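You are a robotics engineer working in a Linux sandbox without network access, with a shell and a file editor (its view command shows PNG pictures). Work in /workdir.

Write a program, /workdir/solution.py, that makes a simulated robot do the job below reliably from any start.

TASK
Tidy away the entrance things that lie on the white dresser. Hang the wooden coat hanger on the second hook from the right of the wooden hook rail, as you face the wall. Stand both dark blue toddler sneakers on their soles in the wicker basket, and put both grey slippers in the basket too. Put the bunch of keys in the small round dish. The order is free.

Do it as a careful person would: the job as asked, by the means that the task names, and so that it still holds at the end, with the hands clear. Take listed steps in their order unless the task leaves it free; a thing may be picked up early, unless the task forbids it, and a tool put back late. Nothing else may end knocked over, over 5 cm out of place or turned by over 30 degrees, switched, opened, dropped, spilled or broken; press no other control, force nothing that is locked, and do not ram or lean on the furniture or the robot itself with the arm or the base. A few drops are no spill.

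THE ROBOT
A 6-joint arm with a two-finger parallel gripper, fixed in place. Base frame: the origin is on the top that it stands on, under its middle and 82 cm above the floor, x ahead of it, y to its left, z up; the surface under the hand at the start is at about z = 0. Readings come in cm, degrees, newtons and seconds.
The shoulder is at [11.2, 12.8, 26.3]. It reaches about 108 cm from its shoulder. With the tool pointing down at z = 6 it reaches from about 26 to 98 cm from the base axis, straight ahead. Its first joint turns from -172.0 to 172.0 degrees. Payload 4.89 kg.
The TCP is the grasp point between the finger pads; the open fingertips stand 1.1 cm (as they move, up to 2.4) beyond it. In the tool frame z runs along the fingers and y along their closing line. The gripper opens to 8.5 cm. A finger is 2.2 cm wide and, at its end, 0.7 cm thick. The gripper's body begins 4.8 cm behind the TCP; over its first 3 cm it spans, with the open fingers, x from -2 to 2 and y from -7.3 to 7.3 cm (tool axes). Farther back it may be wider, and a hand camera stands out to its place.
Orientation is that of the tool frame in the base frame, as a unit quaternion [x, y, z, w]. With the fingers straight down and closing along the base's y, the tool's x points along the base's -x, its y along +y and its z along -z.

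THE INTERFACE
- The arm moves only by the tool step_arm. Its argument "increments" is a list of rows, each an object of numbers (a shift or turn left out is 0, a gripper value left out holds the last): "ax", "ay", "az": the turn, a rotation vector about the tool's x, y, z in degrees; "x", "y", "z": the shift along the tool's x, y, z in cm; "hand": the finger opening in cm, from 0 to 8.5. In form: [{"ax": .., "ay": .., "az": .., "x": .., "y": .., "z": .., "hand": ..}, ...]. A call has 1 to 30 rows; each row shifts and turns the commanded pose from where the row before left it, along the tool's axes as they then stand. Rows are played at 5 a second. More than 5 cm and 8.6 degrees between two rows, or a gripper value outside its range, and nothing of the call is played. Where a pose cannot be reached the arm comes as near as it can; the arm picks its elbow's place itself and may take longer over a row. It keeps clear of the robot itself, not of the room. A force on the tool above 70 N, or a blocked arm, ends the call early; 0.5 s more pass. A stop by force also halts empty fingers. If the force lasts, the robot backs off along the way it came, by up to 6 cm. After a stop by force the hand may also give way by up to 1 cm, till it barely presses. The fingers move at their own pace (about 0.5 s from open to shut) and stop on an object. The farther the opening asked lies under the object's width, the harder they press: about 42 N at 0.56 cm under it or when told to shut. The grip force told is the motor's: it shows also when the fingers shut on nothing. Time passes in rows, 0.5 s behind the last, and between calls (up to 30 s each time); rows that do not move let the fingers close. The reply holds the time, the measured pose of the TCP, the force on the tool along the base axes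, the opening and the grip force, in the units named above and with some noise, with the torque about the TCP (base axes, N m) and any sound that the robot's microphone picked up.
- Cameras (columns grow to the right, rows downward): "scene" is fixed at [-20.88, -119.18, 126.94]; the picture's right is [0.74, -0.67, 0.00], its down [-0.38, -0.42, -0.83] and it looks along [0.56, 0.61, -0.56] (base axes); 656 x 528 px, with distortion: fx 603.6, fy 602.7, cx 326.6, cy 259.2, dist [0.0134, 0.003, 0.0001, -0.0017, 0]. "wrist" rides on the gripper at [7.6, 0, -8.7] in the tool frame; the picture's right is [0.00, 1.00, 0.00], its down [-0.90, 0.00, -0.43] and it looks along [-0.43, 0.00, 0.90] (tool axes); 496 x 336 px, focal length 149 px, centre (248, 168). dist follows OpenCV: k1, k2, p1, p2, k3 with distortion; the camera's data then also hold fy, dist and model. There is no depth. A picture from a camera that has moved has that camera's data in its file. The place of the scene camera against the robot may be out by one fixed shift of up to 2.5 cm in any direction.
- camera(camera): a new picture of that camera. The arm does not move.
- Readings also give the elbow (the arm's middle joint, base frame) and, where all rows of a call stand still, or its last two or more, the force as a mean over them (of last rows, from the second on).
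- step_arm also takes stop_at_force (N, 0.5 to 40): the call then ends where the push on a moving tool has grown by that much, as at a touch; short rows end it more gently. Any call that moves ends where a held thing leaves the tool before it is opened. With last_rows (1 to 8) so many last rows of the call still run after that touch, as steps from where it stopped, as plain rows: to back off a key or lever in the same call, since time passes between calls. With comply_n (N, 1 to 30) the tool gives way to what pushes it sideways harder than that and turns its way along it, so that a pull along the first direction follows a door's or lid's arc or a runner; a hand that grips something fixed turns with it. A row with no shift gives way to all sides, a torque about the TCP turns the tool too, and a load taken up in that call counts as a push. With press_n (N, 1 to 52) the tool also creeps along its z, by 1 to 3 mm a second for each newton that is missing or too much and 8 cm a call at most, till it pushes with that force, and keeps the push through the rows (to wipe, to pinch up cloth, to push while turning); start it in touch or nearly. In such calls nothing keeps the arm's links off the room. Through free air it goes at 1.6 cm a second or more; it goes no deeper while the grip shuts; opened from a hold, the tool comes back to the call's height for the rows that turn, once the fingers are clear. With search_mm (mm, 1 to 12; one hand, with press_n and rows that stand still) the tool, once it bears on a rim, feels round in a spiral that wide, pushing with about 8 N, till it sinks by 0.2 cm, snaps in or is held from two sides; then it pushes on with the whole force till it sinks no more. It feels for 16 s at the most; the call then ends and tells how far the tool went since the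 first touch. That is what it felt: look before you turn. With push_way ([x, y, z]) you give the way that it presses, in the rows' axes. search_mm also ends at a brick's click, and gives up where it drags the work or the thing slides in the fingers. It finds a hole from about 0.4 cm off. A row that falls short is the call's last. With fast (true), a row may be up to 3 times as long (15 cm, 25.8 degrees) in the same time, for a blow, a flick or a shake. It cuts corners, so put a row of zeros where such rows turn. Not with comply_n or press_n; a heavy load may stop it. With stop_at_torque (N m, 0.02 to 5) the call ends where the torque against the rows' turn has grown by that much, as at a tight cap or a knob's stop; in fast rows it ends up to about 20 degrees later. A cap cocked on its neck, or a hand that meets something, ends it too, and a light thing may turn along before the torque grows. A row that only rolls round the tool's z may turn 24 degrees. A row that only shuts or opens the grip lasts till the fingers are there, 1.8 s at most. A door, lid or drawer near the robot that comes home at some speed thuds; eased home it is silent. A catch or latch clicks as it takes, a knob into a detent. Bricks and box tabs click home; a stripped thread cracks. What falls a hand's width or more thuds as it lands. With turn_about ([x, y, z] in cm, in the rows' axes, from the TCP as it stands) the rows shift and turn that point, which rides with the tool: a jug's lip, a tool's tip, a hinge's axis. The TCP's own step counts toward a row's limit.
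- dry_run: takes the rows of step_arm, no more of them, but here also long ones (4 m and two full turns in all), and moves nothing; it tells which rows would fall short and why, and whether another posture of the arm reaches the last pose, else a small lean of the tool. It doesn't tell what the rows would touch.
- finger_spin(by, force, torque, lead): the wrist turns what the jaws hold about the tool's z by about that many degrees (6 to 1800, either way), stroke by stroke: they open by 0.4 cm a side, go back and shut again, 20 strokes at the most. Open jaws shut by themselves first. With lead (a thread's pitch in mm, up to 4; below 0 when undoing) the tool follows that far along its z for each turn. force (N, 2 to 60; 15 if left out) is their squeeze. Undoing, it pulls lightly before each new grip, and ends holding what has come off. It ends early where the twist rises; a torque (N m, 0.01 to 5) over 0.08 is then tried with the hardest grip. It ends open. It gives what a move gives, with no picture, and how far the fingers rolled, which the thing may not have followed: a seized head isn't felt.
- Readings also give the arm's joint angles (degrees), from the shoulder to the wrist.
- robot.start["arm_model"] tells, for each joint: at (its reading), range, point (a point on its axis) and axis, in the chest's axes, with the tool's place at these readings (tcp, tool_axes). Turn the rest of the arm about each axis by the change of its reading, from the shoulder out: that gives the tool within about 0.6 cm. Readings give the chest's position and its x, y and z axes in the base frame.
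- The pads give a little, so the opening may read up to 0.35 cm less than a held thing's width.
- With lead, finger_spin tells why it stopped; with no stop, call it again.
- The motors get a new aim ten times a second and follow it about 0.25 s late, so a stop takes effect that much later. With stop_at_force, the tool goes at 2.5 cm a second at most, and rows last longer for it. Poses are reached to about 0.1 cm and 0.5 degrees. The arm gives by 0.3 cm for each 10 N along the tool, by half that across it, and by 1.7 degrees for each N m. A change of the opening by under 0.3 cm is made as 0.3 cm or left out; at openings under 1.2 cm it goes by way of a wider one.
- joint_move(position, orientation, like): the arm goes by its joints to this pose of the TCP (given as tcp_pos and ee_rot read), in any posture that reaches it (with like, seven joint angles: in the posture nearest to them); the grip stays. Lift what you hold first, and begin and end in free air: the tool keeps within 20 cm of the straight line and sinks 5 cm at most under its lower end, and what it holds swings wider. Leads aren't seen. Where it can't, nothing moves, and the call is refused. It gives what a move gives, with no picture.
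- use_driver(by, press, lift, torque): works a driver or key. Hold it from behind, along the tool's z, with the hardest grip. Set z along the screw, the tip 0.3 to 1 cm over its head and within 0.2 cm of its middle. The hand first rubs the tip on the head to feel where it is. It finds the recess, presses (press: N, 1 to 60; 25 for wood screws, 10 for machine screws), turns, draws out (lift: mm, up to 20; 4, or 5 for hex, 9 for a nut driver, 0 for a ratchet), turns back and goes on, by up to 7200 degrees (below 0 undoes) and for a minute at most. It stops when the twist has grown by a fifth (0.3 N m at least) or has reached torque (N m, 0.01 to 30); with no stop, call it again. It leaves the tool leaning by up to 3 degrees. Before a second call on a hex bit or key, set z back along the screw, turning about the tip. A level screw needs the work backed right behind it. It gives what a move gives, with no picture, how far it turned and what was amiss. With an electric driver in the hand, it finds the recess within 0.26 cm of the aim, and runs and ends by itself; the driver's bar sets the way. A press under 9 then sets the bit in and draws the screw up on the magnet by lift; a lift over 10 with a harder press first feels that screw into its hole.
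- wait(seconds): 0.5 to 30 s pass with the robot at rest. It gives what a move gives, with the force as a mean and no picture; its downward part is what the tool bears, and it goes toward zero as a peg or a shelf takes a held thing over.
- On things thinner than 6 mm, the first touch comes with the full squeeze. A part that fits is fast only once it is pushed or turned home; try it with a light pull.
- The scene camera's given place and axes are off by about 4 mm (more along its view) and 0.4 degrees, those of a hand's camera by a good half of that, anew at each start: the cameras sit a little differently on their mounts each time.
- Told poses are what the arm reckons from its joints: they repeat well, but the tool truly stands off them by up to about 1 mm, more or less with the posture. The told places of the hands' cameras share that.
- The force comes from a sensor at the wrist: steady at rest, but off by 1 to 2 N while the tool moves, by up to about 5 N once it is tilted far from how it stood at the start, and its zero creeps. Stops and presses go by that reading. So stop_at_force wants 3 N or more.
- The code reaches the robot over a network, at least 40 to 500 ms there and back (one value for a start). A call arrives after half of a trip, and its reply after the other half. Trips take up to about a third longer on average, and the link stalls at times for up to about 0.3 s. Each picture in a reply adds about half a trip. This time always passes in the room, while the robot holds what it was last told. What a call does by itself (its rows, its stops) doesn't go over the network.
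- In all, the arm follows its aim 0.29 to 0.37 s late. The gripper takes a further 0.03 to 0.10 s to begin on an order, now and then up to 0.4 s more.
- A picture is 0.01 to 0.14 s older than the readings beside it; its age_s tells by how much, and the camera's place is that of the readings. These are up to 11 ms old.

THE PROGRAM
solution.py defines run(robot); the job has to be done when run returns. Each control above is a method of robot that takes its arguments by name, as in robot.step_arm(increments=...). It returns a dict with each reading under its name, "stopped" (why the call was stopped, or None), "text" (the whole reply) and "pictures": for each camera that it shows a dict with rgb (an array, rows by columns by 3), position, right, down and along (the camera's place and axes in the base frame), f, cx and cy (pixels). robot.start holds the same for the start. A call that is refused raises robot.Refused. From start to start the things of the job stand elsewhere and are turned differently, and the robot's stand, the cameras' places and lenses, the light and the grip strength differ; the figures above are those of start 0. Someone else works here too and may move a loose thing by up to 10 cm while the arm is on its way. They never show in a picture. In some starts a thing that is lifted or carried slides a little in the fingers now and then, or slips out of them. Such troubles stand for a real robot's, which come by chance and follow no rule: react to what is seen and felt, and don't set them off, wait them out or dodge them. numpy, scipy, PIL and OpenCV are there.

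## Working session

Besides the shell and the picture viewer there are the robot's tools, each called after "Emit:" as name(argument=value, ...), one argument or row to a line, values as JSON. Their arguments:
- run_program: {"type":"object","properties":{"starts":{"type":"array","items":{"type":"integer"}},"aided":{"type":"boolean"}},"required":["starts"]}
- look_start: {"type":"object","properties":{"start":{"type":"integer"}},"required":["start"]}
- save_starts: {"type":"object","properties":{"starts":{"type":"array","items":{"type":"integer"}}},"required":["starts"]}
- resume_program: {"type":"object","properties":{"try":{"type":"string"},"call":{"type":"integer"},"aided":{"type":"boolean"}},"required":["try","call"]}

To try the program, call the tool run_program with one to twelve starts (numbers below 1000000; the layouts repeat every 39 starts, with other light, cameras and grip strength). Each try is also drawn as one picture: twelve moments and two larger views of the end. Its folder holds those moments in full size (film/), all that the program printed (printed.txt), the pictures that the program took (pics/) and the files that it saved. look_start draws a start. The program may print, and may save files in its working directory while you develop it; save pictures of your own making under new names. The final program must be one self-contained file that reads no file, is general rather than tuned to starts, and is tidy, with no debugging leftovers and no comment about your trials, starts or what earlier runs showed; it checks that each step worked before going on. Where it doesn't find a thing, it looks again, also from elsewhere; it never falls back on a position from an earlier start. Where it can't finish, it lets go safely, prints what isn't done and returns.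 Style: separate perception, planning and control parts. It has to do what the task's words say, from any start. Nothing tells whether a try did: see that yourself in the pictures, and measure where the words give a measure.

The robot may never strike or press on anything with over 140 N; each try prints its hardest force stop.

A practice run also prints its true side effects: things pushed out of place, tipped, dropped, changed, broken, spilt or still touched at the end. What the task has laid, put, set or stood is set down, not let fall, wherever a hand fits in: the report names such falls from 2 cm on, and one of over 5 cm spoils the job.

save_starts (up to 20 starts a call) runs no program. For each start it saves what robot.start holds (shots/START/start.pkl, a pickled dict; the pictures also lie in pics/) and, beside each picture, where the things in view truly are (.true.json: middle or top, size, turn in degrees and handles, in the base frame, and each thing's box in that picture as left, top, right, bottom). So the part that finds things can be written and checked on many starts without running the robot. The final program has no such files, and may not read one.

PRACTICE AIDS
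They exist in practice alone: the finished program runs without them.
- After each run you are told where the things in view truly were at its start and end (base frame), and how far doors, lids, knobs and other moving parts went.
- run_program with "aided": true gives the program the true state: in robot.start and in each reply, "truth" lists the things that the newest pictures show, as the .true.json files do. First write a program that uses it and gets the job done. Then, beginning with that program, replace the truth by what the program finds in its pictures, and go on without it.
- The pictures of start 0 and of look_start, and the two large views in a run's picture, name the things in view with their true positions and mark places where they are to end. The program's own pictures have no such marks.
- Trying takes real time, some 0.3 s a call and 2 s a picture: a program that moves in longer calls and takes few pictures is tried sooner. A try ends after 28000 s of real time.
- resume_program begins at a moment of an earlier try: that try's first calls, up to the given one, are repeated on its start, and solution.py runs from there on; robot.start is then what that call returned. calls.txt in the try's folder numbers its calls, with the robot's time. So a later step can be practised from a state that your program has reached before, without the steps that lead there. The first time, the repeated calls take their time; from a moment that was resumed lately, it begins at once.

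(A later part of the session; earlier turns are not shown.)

```bash
cd /workdir/dev; cat src/40_planning.py
```

```text
# =============================================================================
# Planning: what is in the way, routes, and where to look, grip and let go
# =============================================================================

ROBOT_STAND = [Box(Pose(), (-16, -19, 0), (19, 14, 10.5)),      # base plate
               Box(Pose(), (-1.5, -7.5, 0), (13.5, 7.5, 33)),   # first joint
               Box(Pose(), (-12, -19, 0), (-4, -11, 85)),       # mast
               Box(Pose(), (-14, -21, 82), (0, -7, 98))]        # mast head
UPPER_ARM_BALLS = np.vstack([[[0, 14, 0, 6.3]], ball_row((0, 13.8, 8), (0, 13.8, 35), 4.8, 5),
                             [[0, 14, UPPER_ARM, 6.3]]])
FOREARM_BALLS = np.vstack([[[0, 2, 0, 6.2]], ball_row((0, 0.7, 8), (0, 0.7, 32), 4.2, 5),
                           ball_row((0, -1.5, FOREARM), (0, 6, FOREARM), 4.3, 3)])
WRIST_BALLS = ball_row((-2.2, 0, 0), (6, 0, 0), 4.3, 3)
FINGER_BALLS = 12                          # the first of hand_balls


def hand_balls(opening):
    """Balls that cover the hand, in the tool frame."""
    tip, pad = fingertip(opening), opening / 2
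    sides = list(itertools.product((-1, 1), (-1, 1)))
    knuckle = (4.7 + 0.13 * opening - 0.004 * opening ** 2 + 0.35, -6.3 - 0.28 * opening)
    balls = [[0.5 * a, b * (pad + 0.65), tip - back, 0.65]
             for back in (0.65, 1.9, 3.2) for a, b in sides]
    for y, z in np.linspace((pad + 2.15, tip - 5.1), knuckle, 3):
        balls += [[a, b * y, z, 1.1] for a, b in sides]
    balls += [[0, 2.2, -8.8, 3.0], [0, -2.2, -8.8, 3.0], [-4, 0, -10.7, 2.1],
              [8.2, 0.6, -10, 2.0], [8.2, -0.6, -10, 2.0], [5.3, 0, -12, 1.2]]
    return np.vstack([balls, ball_row((0, 0, -12.8), (0, 0, -26.5), 4.3, 5)])


def placed(balls, frame):
    return np.c_[frame.world(balls[:, :3]), balls[:, 3]]


def robot_balls(q, tool, opening):
    """Balls that cover what the wrist camera can see of the robot."""
    balls = [placed(hand_balls(opening)[:-8], tool)]
    if q is not None:
        upper, fore = link_frames(q)[:2]
        balls += [placed(UPPER_ARM_BALLS, upper), placed(FOREARM_BALLS, fore)]
    return np.vstack(balls)


def ball_gap(some, others):
    spans = cdist(some[:, :3], others[:, :3]) - some[:, 3:] - others[:, 3]
    return float(spans.min(initial=np.inf))


def box_gap(balls, boxes):
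    return min([float((box.distance(balls[:, :3]) - balls[:, 3]).min()) for box in boxes],
               default=np.inf)


@dataclass
class Obstacles:
    """What the robot has to keep off, besides itself and the dresser's top."""
    boxes: list = field(default_factory=list)
    balls: np.ndarray = field(default_factory=lambda: np.zeros((0, 4)))

    def gap(self, balls):
        return min(box_gap(balls, self.boxes), ball_gap(balls, self.balls))

    def clearance(self, q, opening, load=None):
        """The least gap of the robot, with its load, to anything."""
        upper, fore, wrist, tool = link_frames(q)
        upper, fore = placed(UPPER_ARM_BALLS, upper), placed(FOREARM_BALLS, fore)
        wrist, hand = placed(WRIST_BALLS, wrist), placed(hand_balls(opening), tool)
        arm = np.vstack([upper[3:], fore, wrist, hand[FINGER_BALLS:]])
        front = hand if load is None else np.vstack([hand, placed(load, tool)])
        every = np.vstack([upper[3:], fore, wrist, front])
        return min(self.gap(every), float((arm[:, 2] - arm[:, 3]).min()),
                   box_gap(every, ROBOT_STAND), ball_gap(np.vstack([wrist, front]), upper),
                   ball_gap(front, fore[:6]), ball_gap(front, fore[6:]) + 0.8, wrist_gap(q))

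    def clearance_along(self, poses, opening, load=None):
        """The least gap over tool poses that follow each other; -inf if one is out of reach."""
        path = joints_along(poses)
        return -np.inf if path is None else min(self.clearance(q, opening, load) for q in path)


def wall_boxes(wall, with_fittings=True):
    """The wall, and the layer before it in which hooks and cupboards stand out."""
    boxes = [Box(wall, (-200, 0, -10), (200, 50, 250))]
    if with_fittings:
        boxes.append(Box(wall, (-200, -11.5, 36), (200, 0, 80)))
    return boxes


def basket_walls(basket):
    walls = []
    for turn in range(4):
        out, half = BASKET_INSIDE[turn % 2], BASKET_OUTSIDE[1 - turn % 2]
        foot = basket @ Pose(R=rot_z(90 * turn)) @ Pose((out, 0, 0), rot_y(BASKET_FLARE))
        walls.append(Box(foot, (0, -half, 0), (1.5, half, BASKET_HEIGHT + 0.2)))
    return walls


def near_obstacles(scene, *without):
    """For work close to the dresser, each thing counts with its own shape."""
    things = [sighting.balls for sighting in scene.sightings(*without)]
    return Obstacles(wall_boxes(scene.wall) + basket_walls(scene.basket.pose),
                     np.vstack([scene.clutter, *things]))


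def travel_obstacles(scene):
    """For free travel, everything on the dresser counts as one layer of clutter."""
    if scene.wall is None:
        return Obstacles()
    clutter = Box(Pose(), (-200, -200, -10), (200, 200, CLUTTER_HEIGHT))
    basket = Box(scene.basket.pose, (*-BASKET_OUTSIDE, 0), (*BASKET_OUTSIDE, BASKET_HEIGHT))
    return Obstacles(wall_boxes(scene.wall) + [clutter, basket])


def plan_route(start, goal, obstacles, opening, load=None):
    """Joint angles to pass through from start to goal, or None if no way is clear."""
    def gap(q):
        return obstacles.clearance(q, opening, load)

    def clear(a, b):
        steps = np.linspace(a, b, 2 + int(np.abs(b - a) @ (0.4, 0.4, 0.3, 0.15, 0.15, 0.15)))
        near_end = np.minimum(np.abs(steps - start).max(1), np.abs(steps - goal).max(1)) < 12
        return all(gap(q) >= (end_margin if near else margin) for q, near in zip(steps, near_end))

    def shifted(q, inward, rise):
        tool = tool_at(q)
        return joints_for(tool.moved(rise * UP - inward * heading(bearing(tool.p - SHOULDER))))

    ends = min(gap(start), gap(goal))
    margin, end_margin = np.clip(ends - 0.3, 0.8, 2.0), min(ends - 0.3, 2.0)
    routes = [[start, goal]]
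    for inward, rise in [(0, 6), (0, 12), (8, 8), (8, 18), (18, 0), (18, 12), (-10, 12), (30, 10)]:
        a, b = shifted(start, inward, rise), shifted(goal, inward, rise)
        routes += [[start, *via, goal] for via in ([a], [b], [a, b])
                   if all(q is not None for q in via)]
    for swing, lift, bend in itertools.product((0, -25, 25, -50, 50), (5, 25), (105, 75)):
        hub = (start + goal) / 2
        hub[:5] = hub[0] + swing, lift, bend, lift + bend, 90
        routes.append([start, hub, goal])
        routes.append([start, np.r_[hub[:5], start[5]], np.r_[hub[:5], goal[5]], goal])
    routes.sort(key=lambda r: np.sum(np.abs(np.diff(r, axis=0)) @ (1, 1, 0.7, 0.3, 0.3, 0.1)))
    return next((r for r in routes if all(map(clear, r, r[1:]))), None)


def plan_look(target, toward, distance, obstacles, now, wide=None):
    """A tool pose whose camera sees target from about that direction and distance.

    The target comes to lie in the part of the picture that the hand leaves free,
    and the picture's long side along the direction wide, if one is given.
    """
    toward = unit(toward)
    side = unit(np.cross(toward, UP if abs(toward[2]) < 0.9 else (1, 0, 0)))
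    base = np.c_[side, np.cross(toward, side), toward]
    options = []
    for tilt in range(0, 61, 10):
        for way, roll, scale in itertools.product(range(0, 360 if tilt else 1, 45),
                                                  range(0, 360, 30), (1, 1.25, 1.55)):
            axes = base @ rot_z(way) @ rot_x(tilt) @ rot_z(roll - way)
            pose = Pose(target - axes @ (LENS + (0, 0, distance * scale)), axes)
            q = joints_for(pose)
            if q is not None:
                effort = np.abs(q - now) @ (0.05, 0.05, 0.05, 0.05, 0.05, 0.08)
                askew = 0 if wide is None else 50 * (1 - (axes[:, 1] @ wide) ** 2)
                options.append((askew + tilt + 60 * (scale - 1) + effort, q, pose))
    options.sort(key=lambda option: option[0])
    return next((pose for _, q, pose in options
                 if obstacles.clearance(q, FULL_OPENING) > 2.5), None)


@dataclass
class Grasp:
    """Where the tool takes a thing, how wide it opens, and where it comes from."""
    tool: Pose
    opening: float
    hover: Pose
    near: Pose
    slide: np.ndarray = None         # for a thing that is only drawn along: by how much

    @staticmethod
    def at(tool, opening, run=7.0):
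        return Grasp(tool, opening, tool.back(run).moved((13 - run) * UP), tool.back(run))

    def carried(self, motion):
        """The same grasp of the thing after it has made a motion."""
        return replace(self, tool=motion @ self.tool, hover=motion @ self.hover, near=motion @ self.near)

    def clearance(self, obstacles, enough):
        gap = obstacles.clearance_along([self.tool], self.opening)
        if gap < enough:
            return gap
        poses = [self.hover, *self.near.line_to(self.tool, 4)]
        return obstacles.clearance_along(poses, self.opening)


@dataclass
class Drop:
    """Where the tool sets a thing down, and where it comes from."""
    tool: Pose
    hover: Pose


def best_of(options, clearance_of, enough, least=0.0):
    """The cheapest (cost, option) that is clear enough, else the best trade of both.

    clearance_of takes an option and the gap under which it is of no interest.
    """
    best, best_value = None, -np.inf
    for cost, option in sorted(options, key=lambda pair: pair[0]):
        wanted = max(least, (best_value + cost) / 30)
        if wanted >= enough:
            break
        gap = clearance_of(option, wanted)
        if gap >= wanted:
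            best, best_value = option, 30 * min(gap, enough) - cost
    return best


def best_grasp(options, make, obstacles, enough, least=0.0):
    option = best_of(options, lambda o, wanted: make(*o).clearance(obstacles, wanted), enough, least)
    return None if option is None else make(*option)


def low_grasp(point, yaw, pitch, opening, lean=0.0):
    """A grasp whose open fingertips reach down to the height of the point."""
    low_corner = FINGER_HALF_WIDTH * abs(sin(pitch)) + opening / 2 * abs(sin(lean))
    tips = Pose(np.add(point, low_corner * UP), tool_axes(yaw, pitch, lean))
    return Grasp.at(tips.back(fingertip(opening)), opening, run=5.0)


# ---- Shoes ------------------------------------------------------------------

def roll_of(shoe):
    """How far a shoe is rolled about its length."""
    return bearing((shoe.R[2, 2], shoe.R[2, 1]))


def plan_shoe_grasp(sighting, obstacles):
    """Take a shoe across its waist, tilting only as far as room and reach ask."""
    kind, shoe = sighting.kind, sighting.pose
    roll = roll_of(shoe)
    square = (roll + 45) % 90 - 45                   # the lean at which the pads lie flat on it
    if abs(roll) < 45:
        places = [(x, 0, 4.0 if kind is SNEAKER else 2.9) for x in (-2.3, -3.8)]
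    else:                                            # shallow, to leave its lower edge free
        places = [(x, sin(roll) * (kind is SNEAKER), 2.1) for x in (1.2, 2.6)]
    options = []
    for flip, place, skew, (opening, aside), pitch, lean in itertools.product(
            (0, 180), places, (0, -7, 7), ((7.2, 0), (6.2, 0), (7.8, 1.1), (7.8, -1.1)),
            (0, 12, 24, 36, -12, -24), (0, 8, -8, 16, -16, 24, -24, 32, -32)):
        askew = abs(lean - square * cos(flip))
        cost = (10 * (flip > 0) + 6 * (place != places[0]) + abs(skew) + 8 * (opening != 7.2)
                + 0.5 * abs(pitch) + 1.2 * askew)
        options.append((cost, (flip, place, skew, opening, aside, pitch, lean)))

    def grasp(flip, place, skew, opening, aside, pitch, lean):
        point = shoe.world(place) + aside * heading(shoe.yaw + 90)
        low_corner = fingertip(4) + (opening / 2 + 0.7) * abs(sin(lean)) + 0.4 * abs(sin(pitch))
        point[2] = max(point[2], sighting.floor + low_corner + 0.5)
        return Grasp.at(Pose(point, tool_axes(shoe.yaw + flip + skew, pitch, lean)), opening)

    return best_grasp(options, grasp, obstacles, enough=1.2, least=-0.3)


def plan_shoe_drop(load, now, frame, spots, obstacles, most_tilt, leans):
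    """Set a held shoe down across a frame's x, on one of its spots: (cost, x, y).

    Beside a wall the hand only has room if it leans away, and the shoe with it.
    Of equally good ways, the one nearest to the tool's pose now is taken.
    """
    kind, hold, width = load.kind, load.hold, load.free_opening
    balls, corners = load.balls, hold.world(kind.corners)
    middle = hold.world(kind.corners.mean(0) * UP)
    toe_turn, here = bearing(tool_axes(0) @ hold.R[:, 0]), frame.local(now.world(middle))
    options = []
    for toe, lean, pitch in itertools.product((90, -90), range(-leans, leans + 1, 4),
                                              range(-36, 37, 6)):
        axes = frame.R @ tool_axes(toe - toe_turn, pitch, lean)
        shoe = Pose(R=axes @ hold.R)
        slope = np.degrees(np.arcsin(abs(shoe.R[2, 0])))
        if shoe.tilt <= most_tilt and slope < 20:
            cost = (1.5 if kind is SNEAKER else 0.3) * abs(roll_of(shoe)) + 1.5 * slope \
                + 0.2 * abs(lean) + 0.1 * abs(pitch) + 0.15 * now.gap(Pose(R=axes))[1]
            options += [(cost + extra + 0.8 * np.hypot(x - here[0], y - here[1]), (axes, x, y))
                        for extra, x, y in spots]

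    def drop(axes, x, y):
        spot = frame.world((x, y, 0)) - axes @ middle
        spot[2] = frame.p[2] - (corners @ axes.T)[:, 2].min()
        return Drop(Pose(spot, axes), Pose(spot + (BASKET_HEIGHT + 2.0) * UP, axes))

    def clearance(option, wanted):
        d = drop(*option)
        gap = obstacles.clearance_along([d.tool], width)
        if gap < wanted:
            return gap
        return min(gap, obstacles.clearance_along(d.hover.line_to(d.tool), width - 1, balls) + 0.4)

    option = best_of(options, clearance, enough=0.7, least=-0.6)
    return None if option is None else drop(*option)


def plan_shoe_in_basket(load, now, basket, obstacles):
    """Slippers go to the basket's ends; that leaves its middle for the sneakers to stand in."""
    if load.kind is SLIPPER:
        slots, most_tilt = (10.8, 10.4, 9.6, 8.5, 6.5, 4.0, 0.0), 180
    else:
        slots, most_tilt = (3.75, 4.3, 3.2, 5.2, 2.2, 0.0, 6.5, 8.0), 16
    spots = [(12 * abs(slot - slots[0]) + 5 * abs(across), side * slot, across)
             for slot in slots for side in (1, -1) for across in (0, 0.8, -0.8)]
    floor = basket.moved(BASKET_FLOOR * UP)
    return plan_shoe_drop(load, now, floor, spots, obstacles, most_tilt, leans=28)


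def plan_shoe_aside(load, now, wall, obstacles):
    """Stand a shoe on a free part of the dresser, so nearly upright that it rolls onto its sole."""
    front = wall.local(SHOULDER)[1] + 2
    places = [p for p in Box(wall, (-30, front, 0), (60, -30, 0)).floor(3).reshape(-1, 3)
              if 42 < apart(p, SHOULDER) < 80]
    place = max(places, key=lambda p: obstacles.gap(np.array([[*p[:2], 3, 0]])))
    frame = Pose(place, rot_z(bearing(place - SHOULDER)))
    spots = [(abs(x) + abs(y), x, y) for x in (0, -5, 5) for y in (0, -5, 5)]
    return plan_shoe_drop(load, now, frame, spots, obstacles, most_tilt=180, leans=56)


# ---- The hanger -------------------------------------------------------------

# The way of the loop's middle onto a hook, in the hook's frame, and how far the
# hanger's foot is swung out from the wall, so that its wood clears the lower prong.
THREADING = np.array([[0.0, -16.0, 70.4, 26], [0.0, -9.7, 70.4, 26], [0.0, -8.2, 69.5, 26],
                      [0.2, -7.0, 68.1, 26], [0.5, -6.25, 66.5, 26], [0.6, -5.5, 65.2, 23],
                      [0.5, -4.9, 64.3, 14]])


def hanger_at(hook, overturned, x, y, z, swing):
    axes = rot_x(90 - swing) @ rot_y(180 * overturned)
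    return hook @ Pose(np.array([-x if overturned else x, y, z]) - axes @ HANGER_LOOP, axes)


def plan_threading(hook, hold):
    """Tool poses that bring a held hanger before the bare wall, to the hook and onto it."""
    overturned = hold.R[2, 2] > 0
    return [hanger_at(hook, overturned, *step) @ hold.inverse()
            for step in (THREADING[0] - (0, 2, 12, 0), *THREADING)]


def plan_hanger_grasp(sighting, obstacles, hook, at_wall):
    """Take an arm of the hanger near its middle, so that the hand can also hang it up."""
    hanger = sighting.pose
    face_up = hanger if hanger.tilt < 90 else hanger @ HANGER_OVERTURNED
    options = [(2.5 * (out - 5.5) + abs(pitch) + 2 * abs(lean), (side, out, pitch, lean))
               for side, out, pitch, lean in itertools.product(
                   (-1, 1), (5.5, 6.5, 7.5, 9, 10.5), range(-24, 33, 4), (0, 5, -5, 10, -10))]

    def grasp(side, out, pitch, lean):
        point = face_up.world((side * out, -0.98 - (out - 5) * np.tan(np.radians(HANGER_SLOPE)), 0))
        inward = face_up.R @ (-side * cos(HANGER_SLOPE), sin(HANGER_SLOPE), 0)
        rise = 0.15 + (fingertip(3.5) - fingertip(6.2)) * cos(pitch)
        return low_grasp(point + rise * UP, bearing(inward), pitch, 6.2, lean)

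    def clearance(option, wanted):
        g = grasp(*option)
        gap = g.clearance(obstacles, wanted)
        if gap < wanted:
            return gap
        return min(gap, at_wall.clearance_along(plan_threading(hook, g.tool.inverse() @ hanger), 6.2))

    option = best_of(options, clearance, enough=1.2)
    return None if option is None else grasp(*option)


# ---- The keys ---------------------------------------------------------------

def plan_keys_pinch(sighting, obstacles):
    """Pinch the flat keys between their ring and a key's tip; that takes an upright hand."""
    options = [(0.2 * abs(angle) + 2 * pitch, (angle, side, pitch))
               for angle, side, pitch in itertools.product(KEY_FAN, (90, -90), (0, 4))]

    def grasp(angle, side, pitch):
        middle = sighting.pose.world(KEY_RING + (KEY_LENGTH - KEY_RING_RADIUS) / 2 * heading(angle))
        yaw = sighting.pose.yaw + angle + side
        return low_grasp((*middle[:2], 0), yaw, pitch, FULL_OPENING)

    return best_grasp(options, grasp, obstacles, enough=1.0, least=0.2)


def plan_keys_slide(sighting, obstacles, wall):
    """Press the shut fingers on the keys and draw them to where they can be pinched.

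    They go no nearer to the dresser's front edge than they, or the robot, already are.
    """
    keys = sighting.pose
    inward = bearing(SHOULDER - keys.p)
    front = min(wall.local(keys.p)[1], wall.local(SHOULDER)[1])

    def room(shift, wanted):
        end = replace(sighting, pose=keys.moved(shift))
        if wall.local(end.pose.p)[1] < front or plan_keys_pinch(end, obstacles) is None:
            return -np.inf
        start = obstacles.gap(sighting.balls)
        way = min(obstacles.gap(sighting.balls + (*share * shift, 0)) for share in np.linspace(0.2, 1, 9))
        return way if way < start - 0.1 else max(way, 1.0)

    shifts = [(length + 0.1 * abs(turn), length * heading(inward + turn))
              for length in range(4, 32, 2) for turn in range(-75, 76, 15)
              if apart(keys.p + length * heading(inward + turn), SHOULDER) < 88]
    shift = best_of(shifts, room, enough=1.5, least=0.2)
    if shift is None:
        return None

    def press(turn, pitch):
        axes = tool_axes(inward + 180 + turn, pitch)
        edge = (-FINGER_HALF_WIDTH * np.sign(pitch), 0, fingertip(0))
        return Grasp.at(Pose(keys.world((-0.6, 0.4, KEYS_HEIGHT)) - axes @ edge, axes), 0.0, run=4.0)

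    def clearance(option, wanted):
        g = press(*option)
        return min(g.clearance(obstacles, wanted), g.carried(Pose(shift / 2)).clearance(obstacles, wanted),
                   g.carried(Pose(shift)).clearance(obstacles, wanted))

    options = [(pitch + 0.1 * abs(turn), (turn, pitch))
               for pitch in range(5, 61, 5) for turn in range(-40, 41, 5)]
    option = best_of(options, clearance, enough=1.0)
    return None if option is None else replace(press(*option), slide=shift)


def plan_keys_grasp(sighting, obstacles, wall):
    return plan_keys_pinch(sighting, obstacles) or plan_keys_slide(sighting, obstacles, wall)


def plan_keys_drop(dish, load, obstacles):
    """Lower the keys over the dish's middle till the opened fingertips are just over its side."""
    outward, width = bearing(dish.p - SHOULDER), load.free_opening
    middle = load.hold.world((-0.1, 0, 0.35))
    tips = block((-FINGER_HALF_WIDTH, FINGER_HALF_WIDTH), (-width / 2 - 0.7, width / 2 + 0.7),
                 (fingertip(width - 1),))

    def drop(turn, pitch):
        axes = tool_axes(outward + turn, pitch)
        reach = (tips - middle) @ axes.T
        side = np.interp(np.hypot(reach[:, 0], reach[:, 1]), (DISH_FLOOR_RADIUS, DISH_RADIUS),
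                         (DISH_FLOOR, DISH_HEIGHT))
        tool = Pose(dish.p + (side - reach[:, 2]).max() * UP - axes @ middle, axes)
        return Drop(tool, tool.back(4).moved(8 * UP))

    def clearance(option, wanted):
        d = drop(*option)
        return obstacles.clearance_along(d.hover.line_to(d.tool, 3), width)

    options = [(pitch + 0.02 * abs(turn), (turn, pitch))
               for pitch in range(0, 61, 3) for turn in range(-180, 180, 5 if pitch else 20)]
    option = best_of(options, clearance, enough=1.0)
    return None if option is None else drop(*option)
```

```bash
cd /workdir/dev; cat src/50_control.py; cat src/60_job.py
```

```text
# =============================================================================
# Control: moving the arm and the fingers
# =============================================================================

class Trouble(Exception):
    """A step could not be done as planned."""


class OutOfReach(Trouble):
    """The arm could not get to a pose."""


class Arm:
    """The robot's controls in terms of tool poses."""

    MAX_ROWS = 30
    WARY_FORCE = 20                          # after a bump, it feels its way with this force

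    def __init__(self, robot):
        self.robot = robot
        self._read(robot.start)
        self.aim = self.pose                 # the commanded pose
        self.bumps = 0

    def _read(self, reply):
        self.pose = Pose(reply["tcp_pos"], Rotation.from_quat(reply["ee_rot"]).as_matrix())
        self.joints = np.delete(np.array(reply["joint angles"], float), 2)
        self.opening = float(reply["gripper_width"])
        self.squeeze = float(reply["gripper_force"])
        self.force = np.array(reply["contact_force"], float)
        self.stopped = reply["stopped"] or ""

    def _play(self, poses, opening=None, touch=None):
        """One call through the poses.  True if it ran to its end."""
        rows = []
        for before, after in zip([self.aim, *poses], poses):
            steps = [*before.local(after.p), *before.turn_to(after)]
            rows.append(dict(zip(("x", "y", "z", "ax", "ay", "az"), map(float, steps))))
            if opening is not None:
                rows[-1]["hand"] = float(np.clip(opening, 0, FULL_OPENING))
        options = {"stop_at_force": touch or self.WARY_FORCE} if touch or self.bumps else {}
        try:
            self._read(self.robot.step_arm(increments=rows, **options))
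        except self.robot.Refused as refusal:
            raise Trouble(f"a move was refused ({refusal})") from None
        distance, angle = self.pose.gap(poses[-1])
        arrived = not self.stopped and distance < 1.0 and angle < 3.0
        self.aim = poses[-1] if arrived else self.pose
        if "blocked" in self.stopped or ("limit" if touch else "force") in self.stopped:
            self.bumps += 1
            raise Trouble("the arm bumped into something")
        return arrived

    def _follow(self, path, step, opening=None, touch=None):
        """Follow closely spaced poses, starting and ending gently."""
        gaps = np.array([a.gap(b) for a, b in zip(path, path[1:])])
        marks = np.r_[0, np.cumsum((gaps / (step, min(8.0, 2.5 * step))).max(1) + 1e-9)]
        calls = int(np.ceil(marks[-1] / (self.MAX_ROWS - 3)))
        length = marks[-1] / calls
        count = int(np.ceil(length + 2)) if length > 1 else 1
        pace = np.minimum(1, np.minimum(np.arange(1, count + 1), np.arange(count, 0, -1)) / 3)
        for call in range(calls):
            at = np.interp(length * (call + np.cumsum(pace) / pace.sum()), marks, range(len(path)))
            index = np.minimum(at.astype(int), len(path) - 2)
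            poses = [path[i].toward(path[i + 1], a - i) for i, a in zip(index, at)]
            if not self._play(poses, opening, touch):
                return False
        return True

    def straight(self, goal, step=2.0, touch=None, opening=None):
        """Move in a straight line; with touch, stop at that force.  True on arrival."""
        if joints_along(self.aim.line_to(goal, 9), slack=3) is None:
            raise OutOfReach("a straight move leads out of reach")
        return self._follow([self.aim, goal], step, opening, touch)

    def along(self, route, goal, step=4.0, opening=None):
        """Move through a route of joint angles to the goal.  True on arrival."""
        path = [self.aim]
        for a, b in zip(route, route[1:]):
            path += map(tool_at, np.linspace(a, b, 2 + int(np.abs(b - a).max() / 2))[1:])
        path[-1] = goal
        return self._follow(path, step, opening)

    def fingers(self, opening):
        return self._play([self.aim] * 2, opening)

    def release(self, opening):
        """Open the fingers; if one is underneath, it stays where it is."""
        across = self.aim.R[:, 1] * np.sign(self.aim.R[2, 1])
        if across[2] > sin(40):
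            self._play([self.aim.moved(across * (opening - self.opening) / 2)] * 2, opening)
        if not self.fingers(opening):
            self.fingers(opening)

    def pinch_flat(self, tool):
        """Shut on something thin, with the fingertips gliding over the dresser."""
        self.straight(tool.moved(-UP), step=0.5, touch=4)
        tips, opening = self.pose.back(-fingertip(self.opening)).moved(0.02 * UP), self.opening
        while opening > 4.5 and self.squeeze < 6:
            opening -= 0.45
            self._play([tips.back(fingertip(opening))] * 2, opening)
        self.fingers(self.opening - 0.6)

    def holds(self):
        return self.opening > 0.8 and self.squeeze > 4

    def rest(self, seconds):
        self._read(self.robot.wait(seconds=seconds))

    def picture(self):
        return self.robot.camera(camera="wrist")["pictures"]["wrist"]



# =============================================================================
# The job: look, plan, act and check, step by step
# =============================================================================

ATTEMPTS = 7                                 # for each thing
BUMPS = 4                                    # in all


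class Unsafe(Exception):
    """It would not be safe to go on."""


@dataclass
class Load:
    """What the hand holds: its pose in the tool frame, and where the tool took it."""
    thing: Thing
    hold: Pose
    grasp: Grasp
    free_opening: float

    @property
    def kind(self):
        return self.thing.sighting.kind

    @property
    def balls(self):
        return placed(self.kind.balls, self.hold)


class Tidier:
    """Does the job with an arm, in a scene."""

    def __init__(self, robot):
        self.arm, self.scene = Arm(robot), Scene()
        self.load = None
        self.way_out = []                    # the poses that lead the hand back into free air

    # ---- Moving ---------------------------------------------------------------

    def check_load(self):
        if self.load and not self.arm.holds():
            thing, self.load = self.load.thing, None
            thing.expect_at(Pose((*self.arm.pose.p[:2], 0), thing.pose.R))
            thing.handled = True
            raise Trouble(f"the {thing.name} slipped out of the fingers")

    def move(self, goal, **how):
        """Go to a pose in a straight line.  True on arrival."""
        arrived = self.arm.straight(goal, **how)
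        self.check_load()
        return arrived

    def withdraw(self):
        """Take the way out, also past a stop as the fingers come off something."""
        while self.way_out:
            with suppress(OutOfReach):
                if not self.move(self.way_out[0]):
                    self.move(self.way_out[0])
            del self.way_out[0]

    def travel(self, goal, opening=None):
        """Go to a pose by a route through free air."""
        arm = self.arm
        self.withdraw()
        for _ in range(3):
            target = joints_for(goal, slack=3)
            route = None if target is None else plan_route(
                arm.joints, target, travel_obstacles(self.scene), max(arm.opening, opening or 0),
                self.load and self.load.balls)
            if route is None:
                raise OutOfReach("no clear route")
            arrived = arm.along(route, goal, opening=opening)
            self.check_load()
            if arrived:
                return
        raise OutOfReach("the arm did not arrive")

    # ---- Looking --------------------------------------------------------------

    def view(self, picture=None, past_load=False):
        arm = self.arm
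        balls = robot_balls(arm.joints, arm.pose, arm.opening)
        if past_load and self.load:
            balls = np.vstack([balls, placed(self.load.balls, arm.pose)])
        return View(picture or arm.picture(), balls)

    def look(self, target, toward, distance, wide=False):
        """A view of a target from about that distance, and direction in the wall's frame."""
        axes = self.scene.wall.R
        for further in (0, 6, 14):
            pose = plan_look(np.asarray(target, float), axes @ toward, distance + further,
                             travel_obstacles(self.scene), self.arm.joints,
                             axes[:, 0] if wide else None)
            with suppress(OutOfReach):
                if pose is not None:
                    self.travel(pose, None if self.load else FULL_OPENING)
                    break
        return self.view(past_load=True)

    def look_into_basket(self):
        views = [self.look(self.scene.basket.pose.p, -UP, 44 if self.load else 35, wide=True)]
        self.scene.follow_basket(views)
        return views

    def find_basket(self):
        """Look about from the start pose, which is high above everything."""
        home, views = self.arm.joints, [self.view(self.arm.robot.start["pictures"]["wrist"])]
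        for swing in (0, 50, -50, 100, -100):
            for roll in (-70, 70):
                with suppress(OutOfReach):
                    self.travel(tool_at(np.clip(home + (swing, 0, 0, 0, 0, roll), *JOINT_RANGE.T)))
                    views.append(self.view())
            for basket in search(BASKET, views, around(SHOULDER, 110)):
                if basket.convincing():
                    if basket.pose.local(SHOULDER)[1] > 0:
                        basket.pose = basket.pose @ Pose(R=rot_z(180))
                    self.scene.basket.sighting = basket
                    return
        raise Trouble("the basket was not found")

    def find_wall(self):
        """Find the rail on the wall behind the basket, and measure the hook from close by."""
        scene = self.scene
        scene.wall = scene.basket.pose @ RAIL_FROM_BASKET
        for along in (0, -25, 25):
            views = [self.look(scene.wall.world((along, -2, 65)), (0, 1, -0.25), 38, wide=True)]
            rail = find_rail(views, scene.wall @ Pose((along, 0, 0)))
            if rail.convincing():
                break
        else:
            raise Trouble("the hook rail was not found")
        scene.wall = rail.pose
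        aslant = -0.5 * np.sign(scene.hook.local(SHOULDER)[0])
        views.append(self.look(scene.hook.world((0, -4, 65)), (aslant, 1, -0.1), 26, wide=True))
        scene.wall = refine(RAIL, views, rail.pose, level_freedom(rail.pose, 0.6, 0.6)).pose

    def survey(self, shift=0.0):
        """Look all over the dresser."""
        spots = (-10, -58), (18, -60), (46, -58), (46, -28), (18, -28), (-10, -30)
        self.scene.take_stock([self.look(self.scene.wall.world((x + shift, y, 0)), -UP, 42, wide=True)
                               for x, y in spots])

    def find(self, thing):
        """Look for a thing: where it was, also from the sides, and then everywhere."""
        if thing.sighting:
            views = []
            for toward in (-UP, (0.4, 0.2, -1), (-0.4, 0.2, -1)):
                views.append(self.look((*thing.pose.p[:2], 0), toward, 32))
                if self.scene.follow(thing, views, reach=26):
                    return
            if not thing.handled:
                self.scene.mirages.append(thing.sighting)
        thing.sighting = None
        for shift in (-8, 8):
            self.survey(shift)
            if thing.sighting:
                return
        raise Trouble(f"the {thing.name} was not found")

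    def see_load(self, view):
        """Measure how the load sits in the fingers."""
        load, tool = self.load, self.arm.pose
        kind = load.kind.squashed(load.hold.R[1], self.arm.opening)
        seen = refine_held(kind, view, tool, load.hold)
        if seen.convincing(0.8):
            load.hold = tool.inverse() @ seen.pose

    # ---- Picking up and letting go ----------------------------------------------

    def reach_for(self, thing, plan):
        """Bring the fingers close to a thing, following it if it is moved.  Gives the grasp."""
        for _ in range(5):
            planned_at, grasp = thing.pose, plan(thing.sighting, near_obstacles(self.scene, thing))
            if grasp is None:
                raise Trouble(f"no way to take the {thing.name}")
            self.travel(grasp.hover, grasp.opening)
            found = self.scene.follow(thing, [self.view()])
            if found and np.less(planned_at.gap(thing.pose), (1.0, 8)).all():
                self.way_out = [grasp.hover]
                self.move(grasp.carried(thing.pose @ planned_at.inverse()).near)
                if self.scene.confirm(thing, self.view()):
                    self.way_out = [self.arm.aim, grasp.hover]
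                    return grasp.carried(thing.pose @ planned_at.inverse())
                self.withdraw()
                found = self.scene.follow(thing, [self.view()])
            if not found:
                self.find(thing)
        raise Trouble(f"the {thing.name} did not stay in place")

    def pick(self, thing, plan, shut_to):
        """Take a thing between the fingers and lift it."""
        grasp = self.reach_for(thing, plan)
        self.move(grasp.tool, step=1.0, touch=5)
        if self.arm.pose.gap(grasp.tool)[0] > 0.7 or not self.scene.confirm(thing, self.view()):
            raise Trouble(f"the fingers did not get round the {thing.name}")
        self.arm.fingers(shut_to)
        self.lift(thing, grasp, max(self.arm.opening + 1.1, 5.4), BASKET_HEIGHT + 2.5)
        self.see_load(self.view())

    def lift(self, thing, grasp, free_opening, height):
        tool = self.arm.pose
        if not self.arm.holds():
            self.arm.fingers(grasp.opening)
            raise Trouble(f"the fingers missed the {thing.name}")
        hold = tool.inverse() @ thing.pose
        if thing in self.scene.shoes and thing.pose.tilt < 20:
            hold.p[1] -= hold.world(3 * UP)[1]                   # the fingers have centred it
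        self.load = Load(thing, hold, grasp, min(free_opening, FULL_OPENING))
        rise = tool.moved((height - thing.sighting.floor) * UP)
        obstacles = near_obstacles(self.scene, thing)
        if obstacles.clearance_along(rise.line_to(tool), self.arm.opening) > -0.3:
            self.way_out = [rise]
        else:
            self.way_out = [tool.moved(UP), grasp.near.moved(UP), grasp.hover]
        self.withdraw()
        thing.expect_at(self.arm.pose @ hold)

    def set_down(self, drop, below=1.8):
        """Lower the load till it touches, let go and draw the hand back."""
        self.way_out = [drop.hover]
        self.move(drop.hover.toward(drop.tool, 0.6), touch=7)
        if not self.arm.stopped:
            self.move(drop.tool.moved(-below * UP), step=0.6, touch=6)
        if self.arm.pose.p[2] > drop.tool.p[2] + 1.8:
            raise Trouble(f"something is in the way of the {self.load.thing.name}")
        self.let_go()
        self.withdraw()

    def let_go(self):
        load, self.load = self.load, None
        load.thing.expect_at(self.arm.pose @ load.hold)
        load.thing.handled = True
        self.arm.release(load.free_opening)
        if abs(self.arm.pose.R[2, 1]) > sin(40):                 # a finger is under the thing
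            self.way_out.insert(0, self.arm.pose.back(6))

    def put_back(self):
        """Lay the load down where it was taken."""
        grasp = self.load.grasp
        self.travel(grasp.hover.moved(2 * UP))
        self.way_out = [grasp.near, grasp.hover]
        self.move(grasp.near, touch=7)
        if not self.arm.stopped:
            self.move(grasp.tool.moved(-0.3 * UP), step=0.6, touch=6)
        self.let_go()

    def put_down(self):
        """Lay the load down right under the hand."""
        self.way_out = [self.arm.aim]
        self.move(Pose((*self.arm.aim.p[:2], 2), self.arm.aim.R), touch=7)
        self.let_go()

    # ---- The shoes ----------------------------------------------------------------

    def stow_shoe(self, shoe):
        scene = self.scene
        self.pick(shoe, plan_shoe_grasp, shut_to=1.0)

        def plan():
            return plan_shoe_in_basket(self.load, self.arm.pose, scene.basket.pose,
                                       near_obstacles(scene, shoe))

        drop = plan()
        for turn in range(4):
            if drop is None:
                break
            self.travel(drop.hover)
            picture = self.arm.picture()
            self.see_load(self.view(picture))
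            if turn == 0 and not scene.confirm_basket(self.view(picture, past_load=True)):
                self.look_into_basket()
            drop = plan()
            if drop and np.less(drop.hover.gap(self.arm.pose), (2.5, 15)).all():
                self.move(drop.hover)
                self.set_down(drop)
                return
        self.stand_aside()

    def stand_aside(self):
        """Stand the held shoe on a free part of the dresser, to take it anew."""
        thing = self.load.thing
        drop = plan_shoe_aside(self.load, self.arm.pose, self.scene.wall,
                               near_obstacles(self.scene, thing))
        if drop is None:
            raise Trouble(f"no place for the {thing.name}")
        self.travel(drop.hover)
        self.set_down(drop)

    def check_shoe(self, shoe):
        scene, views = self.scene, self.look_into_basket()
        if not (shoe.sighting and scene.in_basket(shoe.sighting)
                and scene.follow(shoe, views, reach=8) and scene.is_stowed(shoe)):
            self.find(shoe)
        return scene.is_stowed(shoe)

    # ---- The hanger -----------------------------------------------------------------

    def hang_hanger(self, hanger):
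        hook, at_wall = self.scene.hook, Obstacles(wall_boxes(self.scene.wall, with_fittings=False))
        self.pick(hanger, partial(plan_hanger_grasp, hook=hook, at_wall=at_wall), shut_to=2.0)
        self.load.free_opening = 6.5
        for stage in (0, 1):
            self.travel(plan_threading(hook, self.load.hold)[stage])
            self.see_load(self.view())
        path = plan_threading(hook, self.load.hold)[1:]
        if at_wall.clearance_along(path, self.load.free_opening) < 0.5:
            raise Trouble("the hanger sits too crookedly in the fingers")
        for index, pose in enumerate(path):
            how = {"step": 1.0} if index < 2 else {"step": 0.4, "touch": 4}
            if not self.move(pose, **how):
                break
            self.way_out.insert(0, pose)
        if self.arm.pose.gap(path[-1])[0] > 1.6:
            raise Trouble("the hanger's loop met the hook too early")
        self.way_out = [self.arm.pose.back(4), self.arm.pose.back(12)]
        self.let_go()
        hanger.sighting = None
        self.withdraw()

    def check_hanger(self, hanger):
        hook = self.scene.hook
        if hanger.done or hanger.sighting is None:
            for aslant in (0, 0.5, -0.5):
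                view = self.look(hook.world((0, -4, 58)), (aslant, 1, -0.15), 30, wide=True)
                hanger.sighting = find_hanging([view], hook)
                if hanger.sighting:
                    return True
        self.find(hanger)
        return False

    # ---- The keys -------------------------------------------------------------------

    def put_keys_in_dish(self, keys):
        dish = self.scene.dish
        self.find(dish)
        self.pick_keys(keys)
        for _ in range(3):
            planned_at = dish.pose
            drop = plan_keys_drop(dish.pose, self.load, near_obstacles(self.scene, keys, dish))
            if drop is None:
                raise Trouble("no way to the dish")
            self.travel(drop.hover)
            found = self.scene.follow(dish, [self.view(past_load=True)])
            shift = dish.pose.p - planned_at.p
            if not found:
                self.find(dish)
            elif np.linalg.norm(shift) < 1.0:
                self.set_down(Drop(drop.tool.moved(shift), drop.hover.moved(shift)), below=0)
                return
        raise Trouble("the dish did not stay in place")

    def pick_keys(self, keys):
        """Draw the keys into reach if need be, pinch them and lift them."""
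        for _ in range(5):
            grasp = self.reach_for(keys, partial(plan_keys_grasp, wall=self.scene.wall))
            self.move(grasp.tool.moved(1.5 * UP), step=1.0, touch=5)
            if not self.scene.confirm(keys, self.view()):
                self.find(keys)
            elif grasp.slide is not None:
                self.slide_keys(keys, grasp)
            else:
                self.arm.pinch_flat(grasp.tool)
                self.lift(keys, grasp, self.arm.opening + 0.9, CLUTTER_HEIGHT + 3)
                return
        raise Trouble("the keys could not be brought into reach")

    def slide_keys(self, keys, grasp):
        self.move(grasp.tool.moved(-0.8 * UP), step=0.5, touch=4)
        pressed = self.arm.pose.moved(-0.25 * UP)
        self.move(pressed)
        self.move(pressed.moved(grasp.slide), step=1.0)
        self.way_out = [self.arm.pose.moved(2 * UP), grasp.hover.moved(grasp.slide)]
        self.withdraw()
        keys.expect_at(keys.pose.moved(grasp.slide))
        if not self.scene.follow(keys, [self.view()], reach=np.linalg.norm(grasp.slide) + 6):
            self.find(keys)

    def check_keys(self, keys):
        scene = self.scene
        if keys.handled and scene.dish.sighting:
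            for toward in (-UP, (-0.4, 0.2, -1)):
                views = [self.look(scene.dish.pose.p, toward, 20)]
                scene.follow(scene.dish, views)
                if scene.keys_are_in_dish(views):
                    return True
        self.find(keys)
        return False

    # ---- The whole ------------------------------------------------------------------

    def recover(self, trouble):
        """Get the hand empty and into free air."""
        print(f"Trouble: {trouble}.")
        for unload in (self.put_back, self.put_back, self.put_down):
            with suppress(Trouble):
                self.check_load()
                if self.load:
                    unload()
        with suppress(Trouble):
            self.withdraw()
        if self.load or self.arm.bumps >= BUMPS:
            raise Unsafe
        self.arm.rest(1.0)

    def work_on(self, thing, step, check):
        """Do a step and check it, till the thing is in its place or its attempts are used up."""
        known = thing.sighting is not None and thing.attempts == 0
        while not thing.done and thing.attempts <= ATTEMPTS:
            try:
                thing.done = not known and check(thing)
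                known = False
                if not thing.done:
                    thing.attempts += 1
                    if thing.attempts <= ATTEMPTS:
                        step(thing)
            except Trouble as trouble:
                thing.attempts += 1
                self.recover(trouble)

    def inspect(self, chores):
        """Look once more at all that is done."""
        for thing, _, check in reversed(chores):
            try:
                thing.done = thing.done and check(thing)
            except Trouble as trouble:
                thing.done = False
                self.recover(trouble)

    def tidy(self):
        scene = self.scene
        chores = [*[(shoe, self.stow_shoe, self.check_shoe) for shoe in scene.shoes],
                  (scene.hanger, self.hang_hanger, self.check_hanger),
                  (scene.keys, self.put_keys_in_dish, self.check_keys)]
        self.find_basket()
        self.find_wall()
        self.survey()
        for _ in range(3):
            for chore in chores:
                self.work_on(*chore)
            self.inspect(chores)
            if all(thing.done or thing.attempts > ATTEMPTS for thing, _, _ in chores):
                break


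def run(robot):
    tidier = Tidier(robot)
    with suppress(Unsafe):
        try:
            tidier.tidy()
        except Trouble as trouble:
            tidier.recover(trouble)
    scene = tidier.scene
    left = [thing.name for thing in scene.loose if not thing.done and thing is not scene.dish]
    print("Not done: " + ", ".join(left) + "." if left else "Everything is tidied away.")
```

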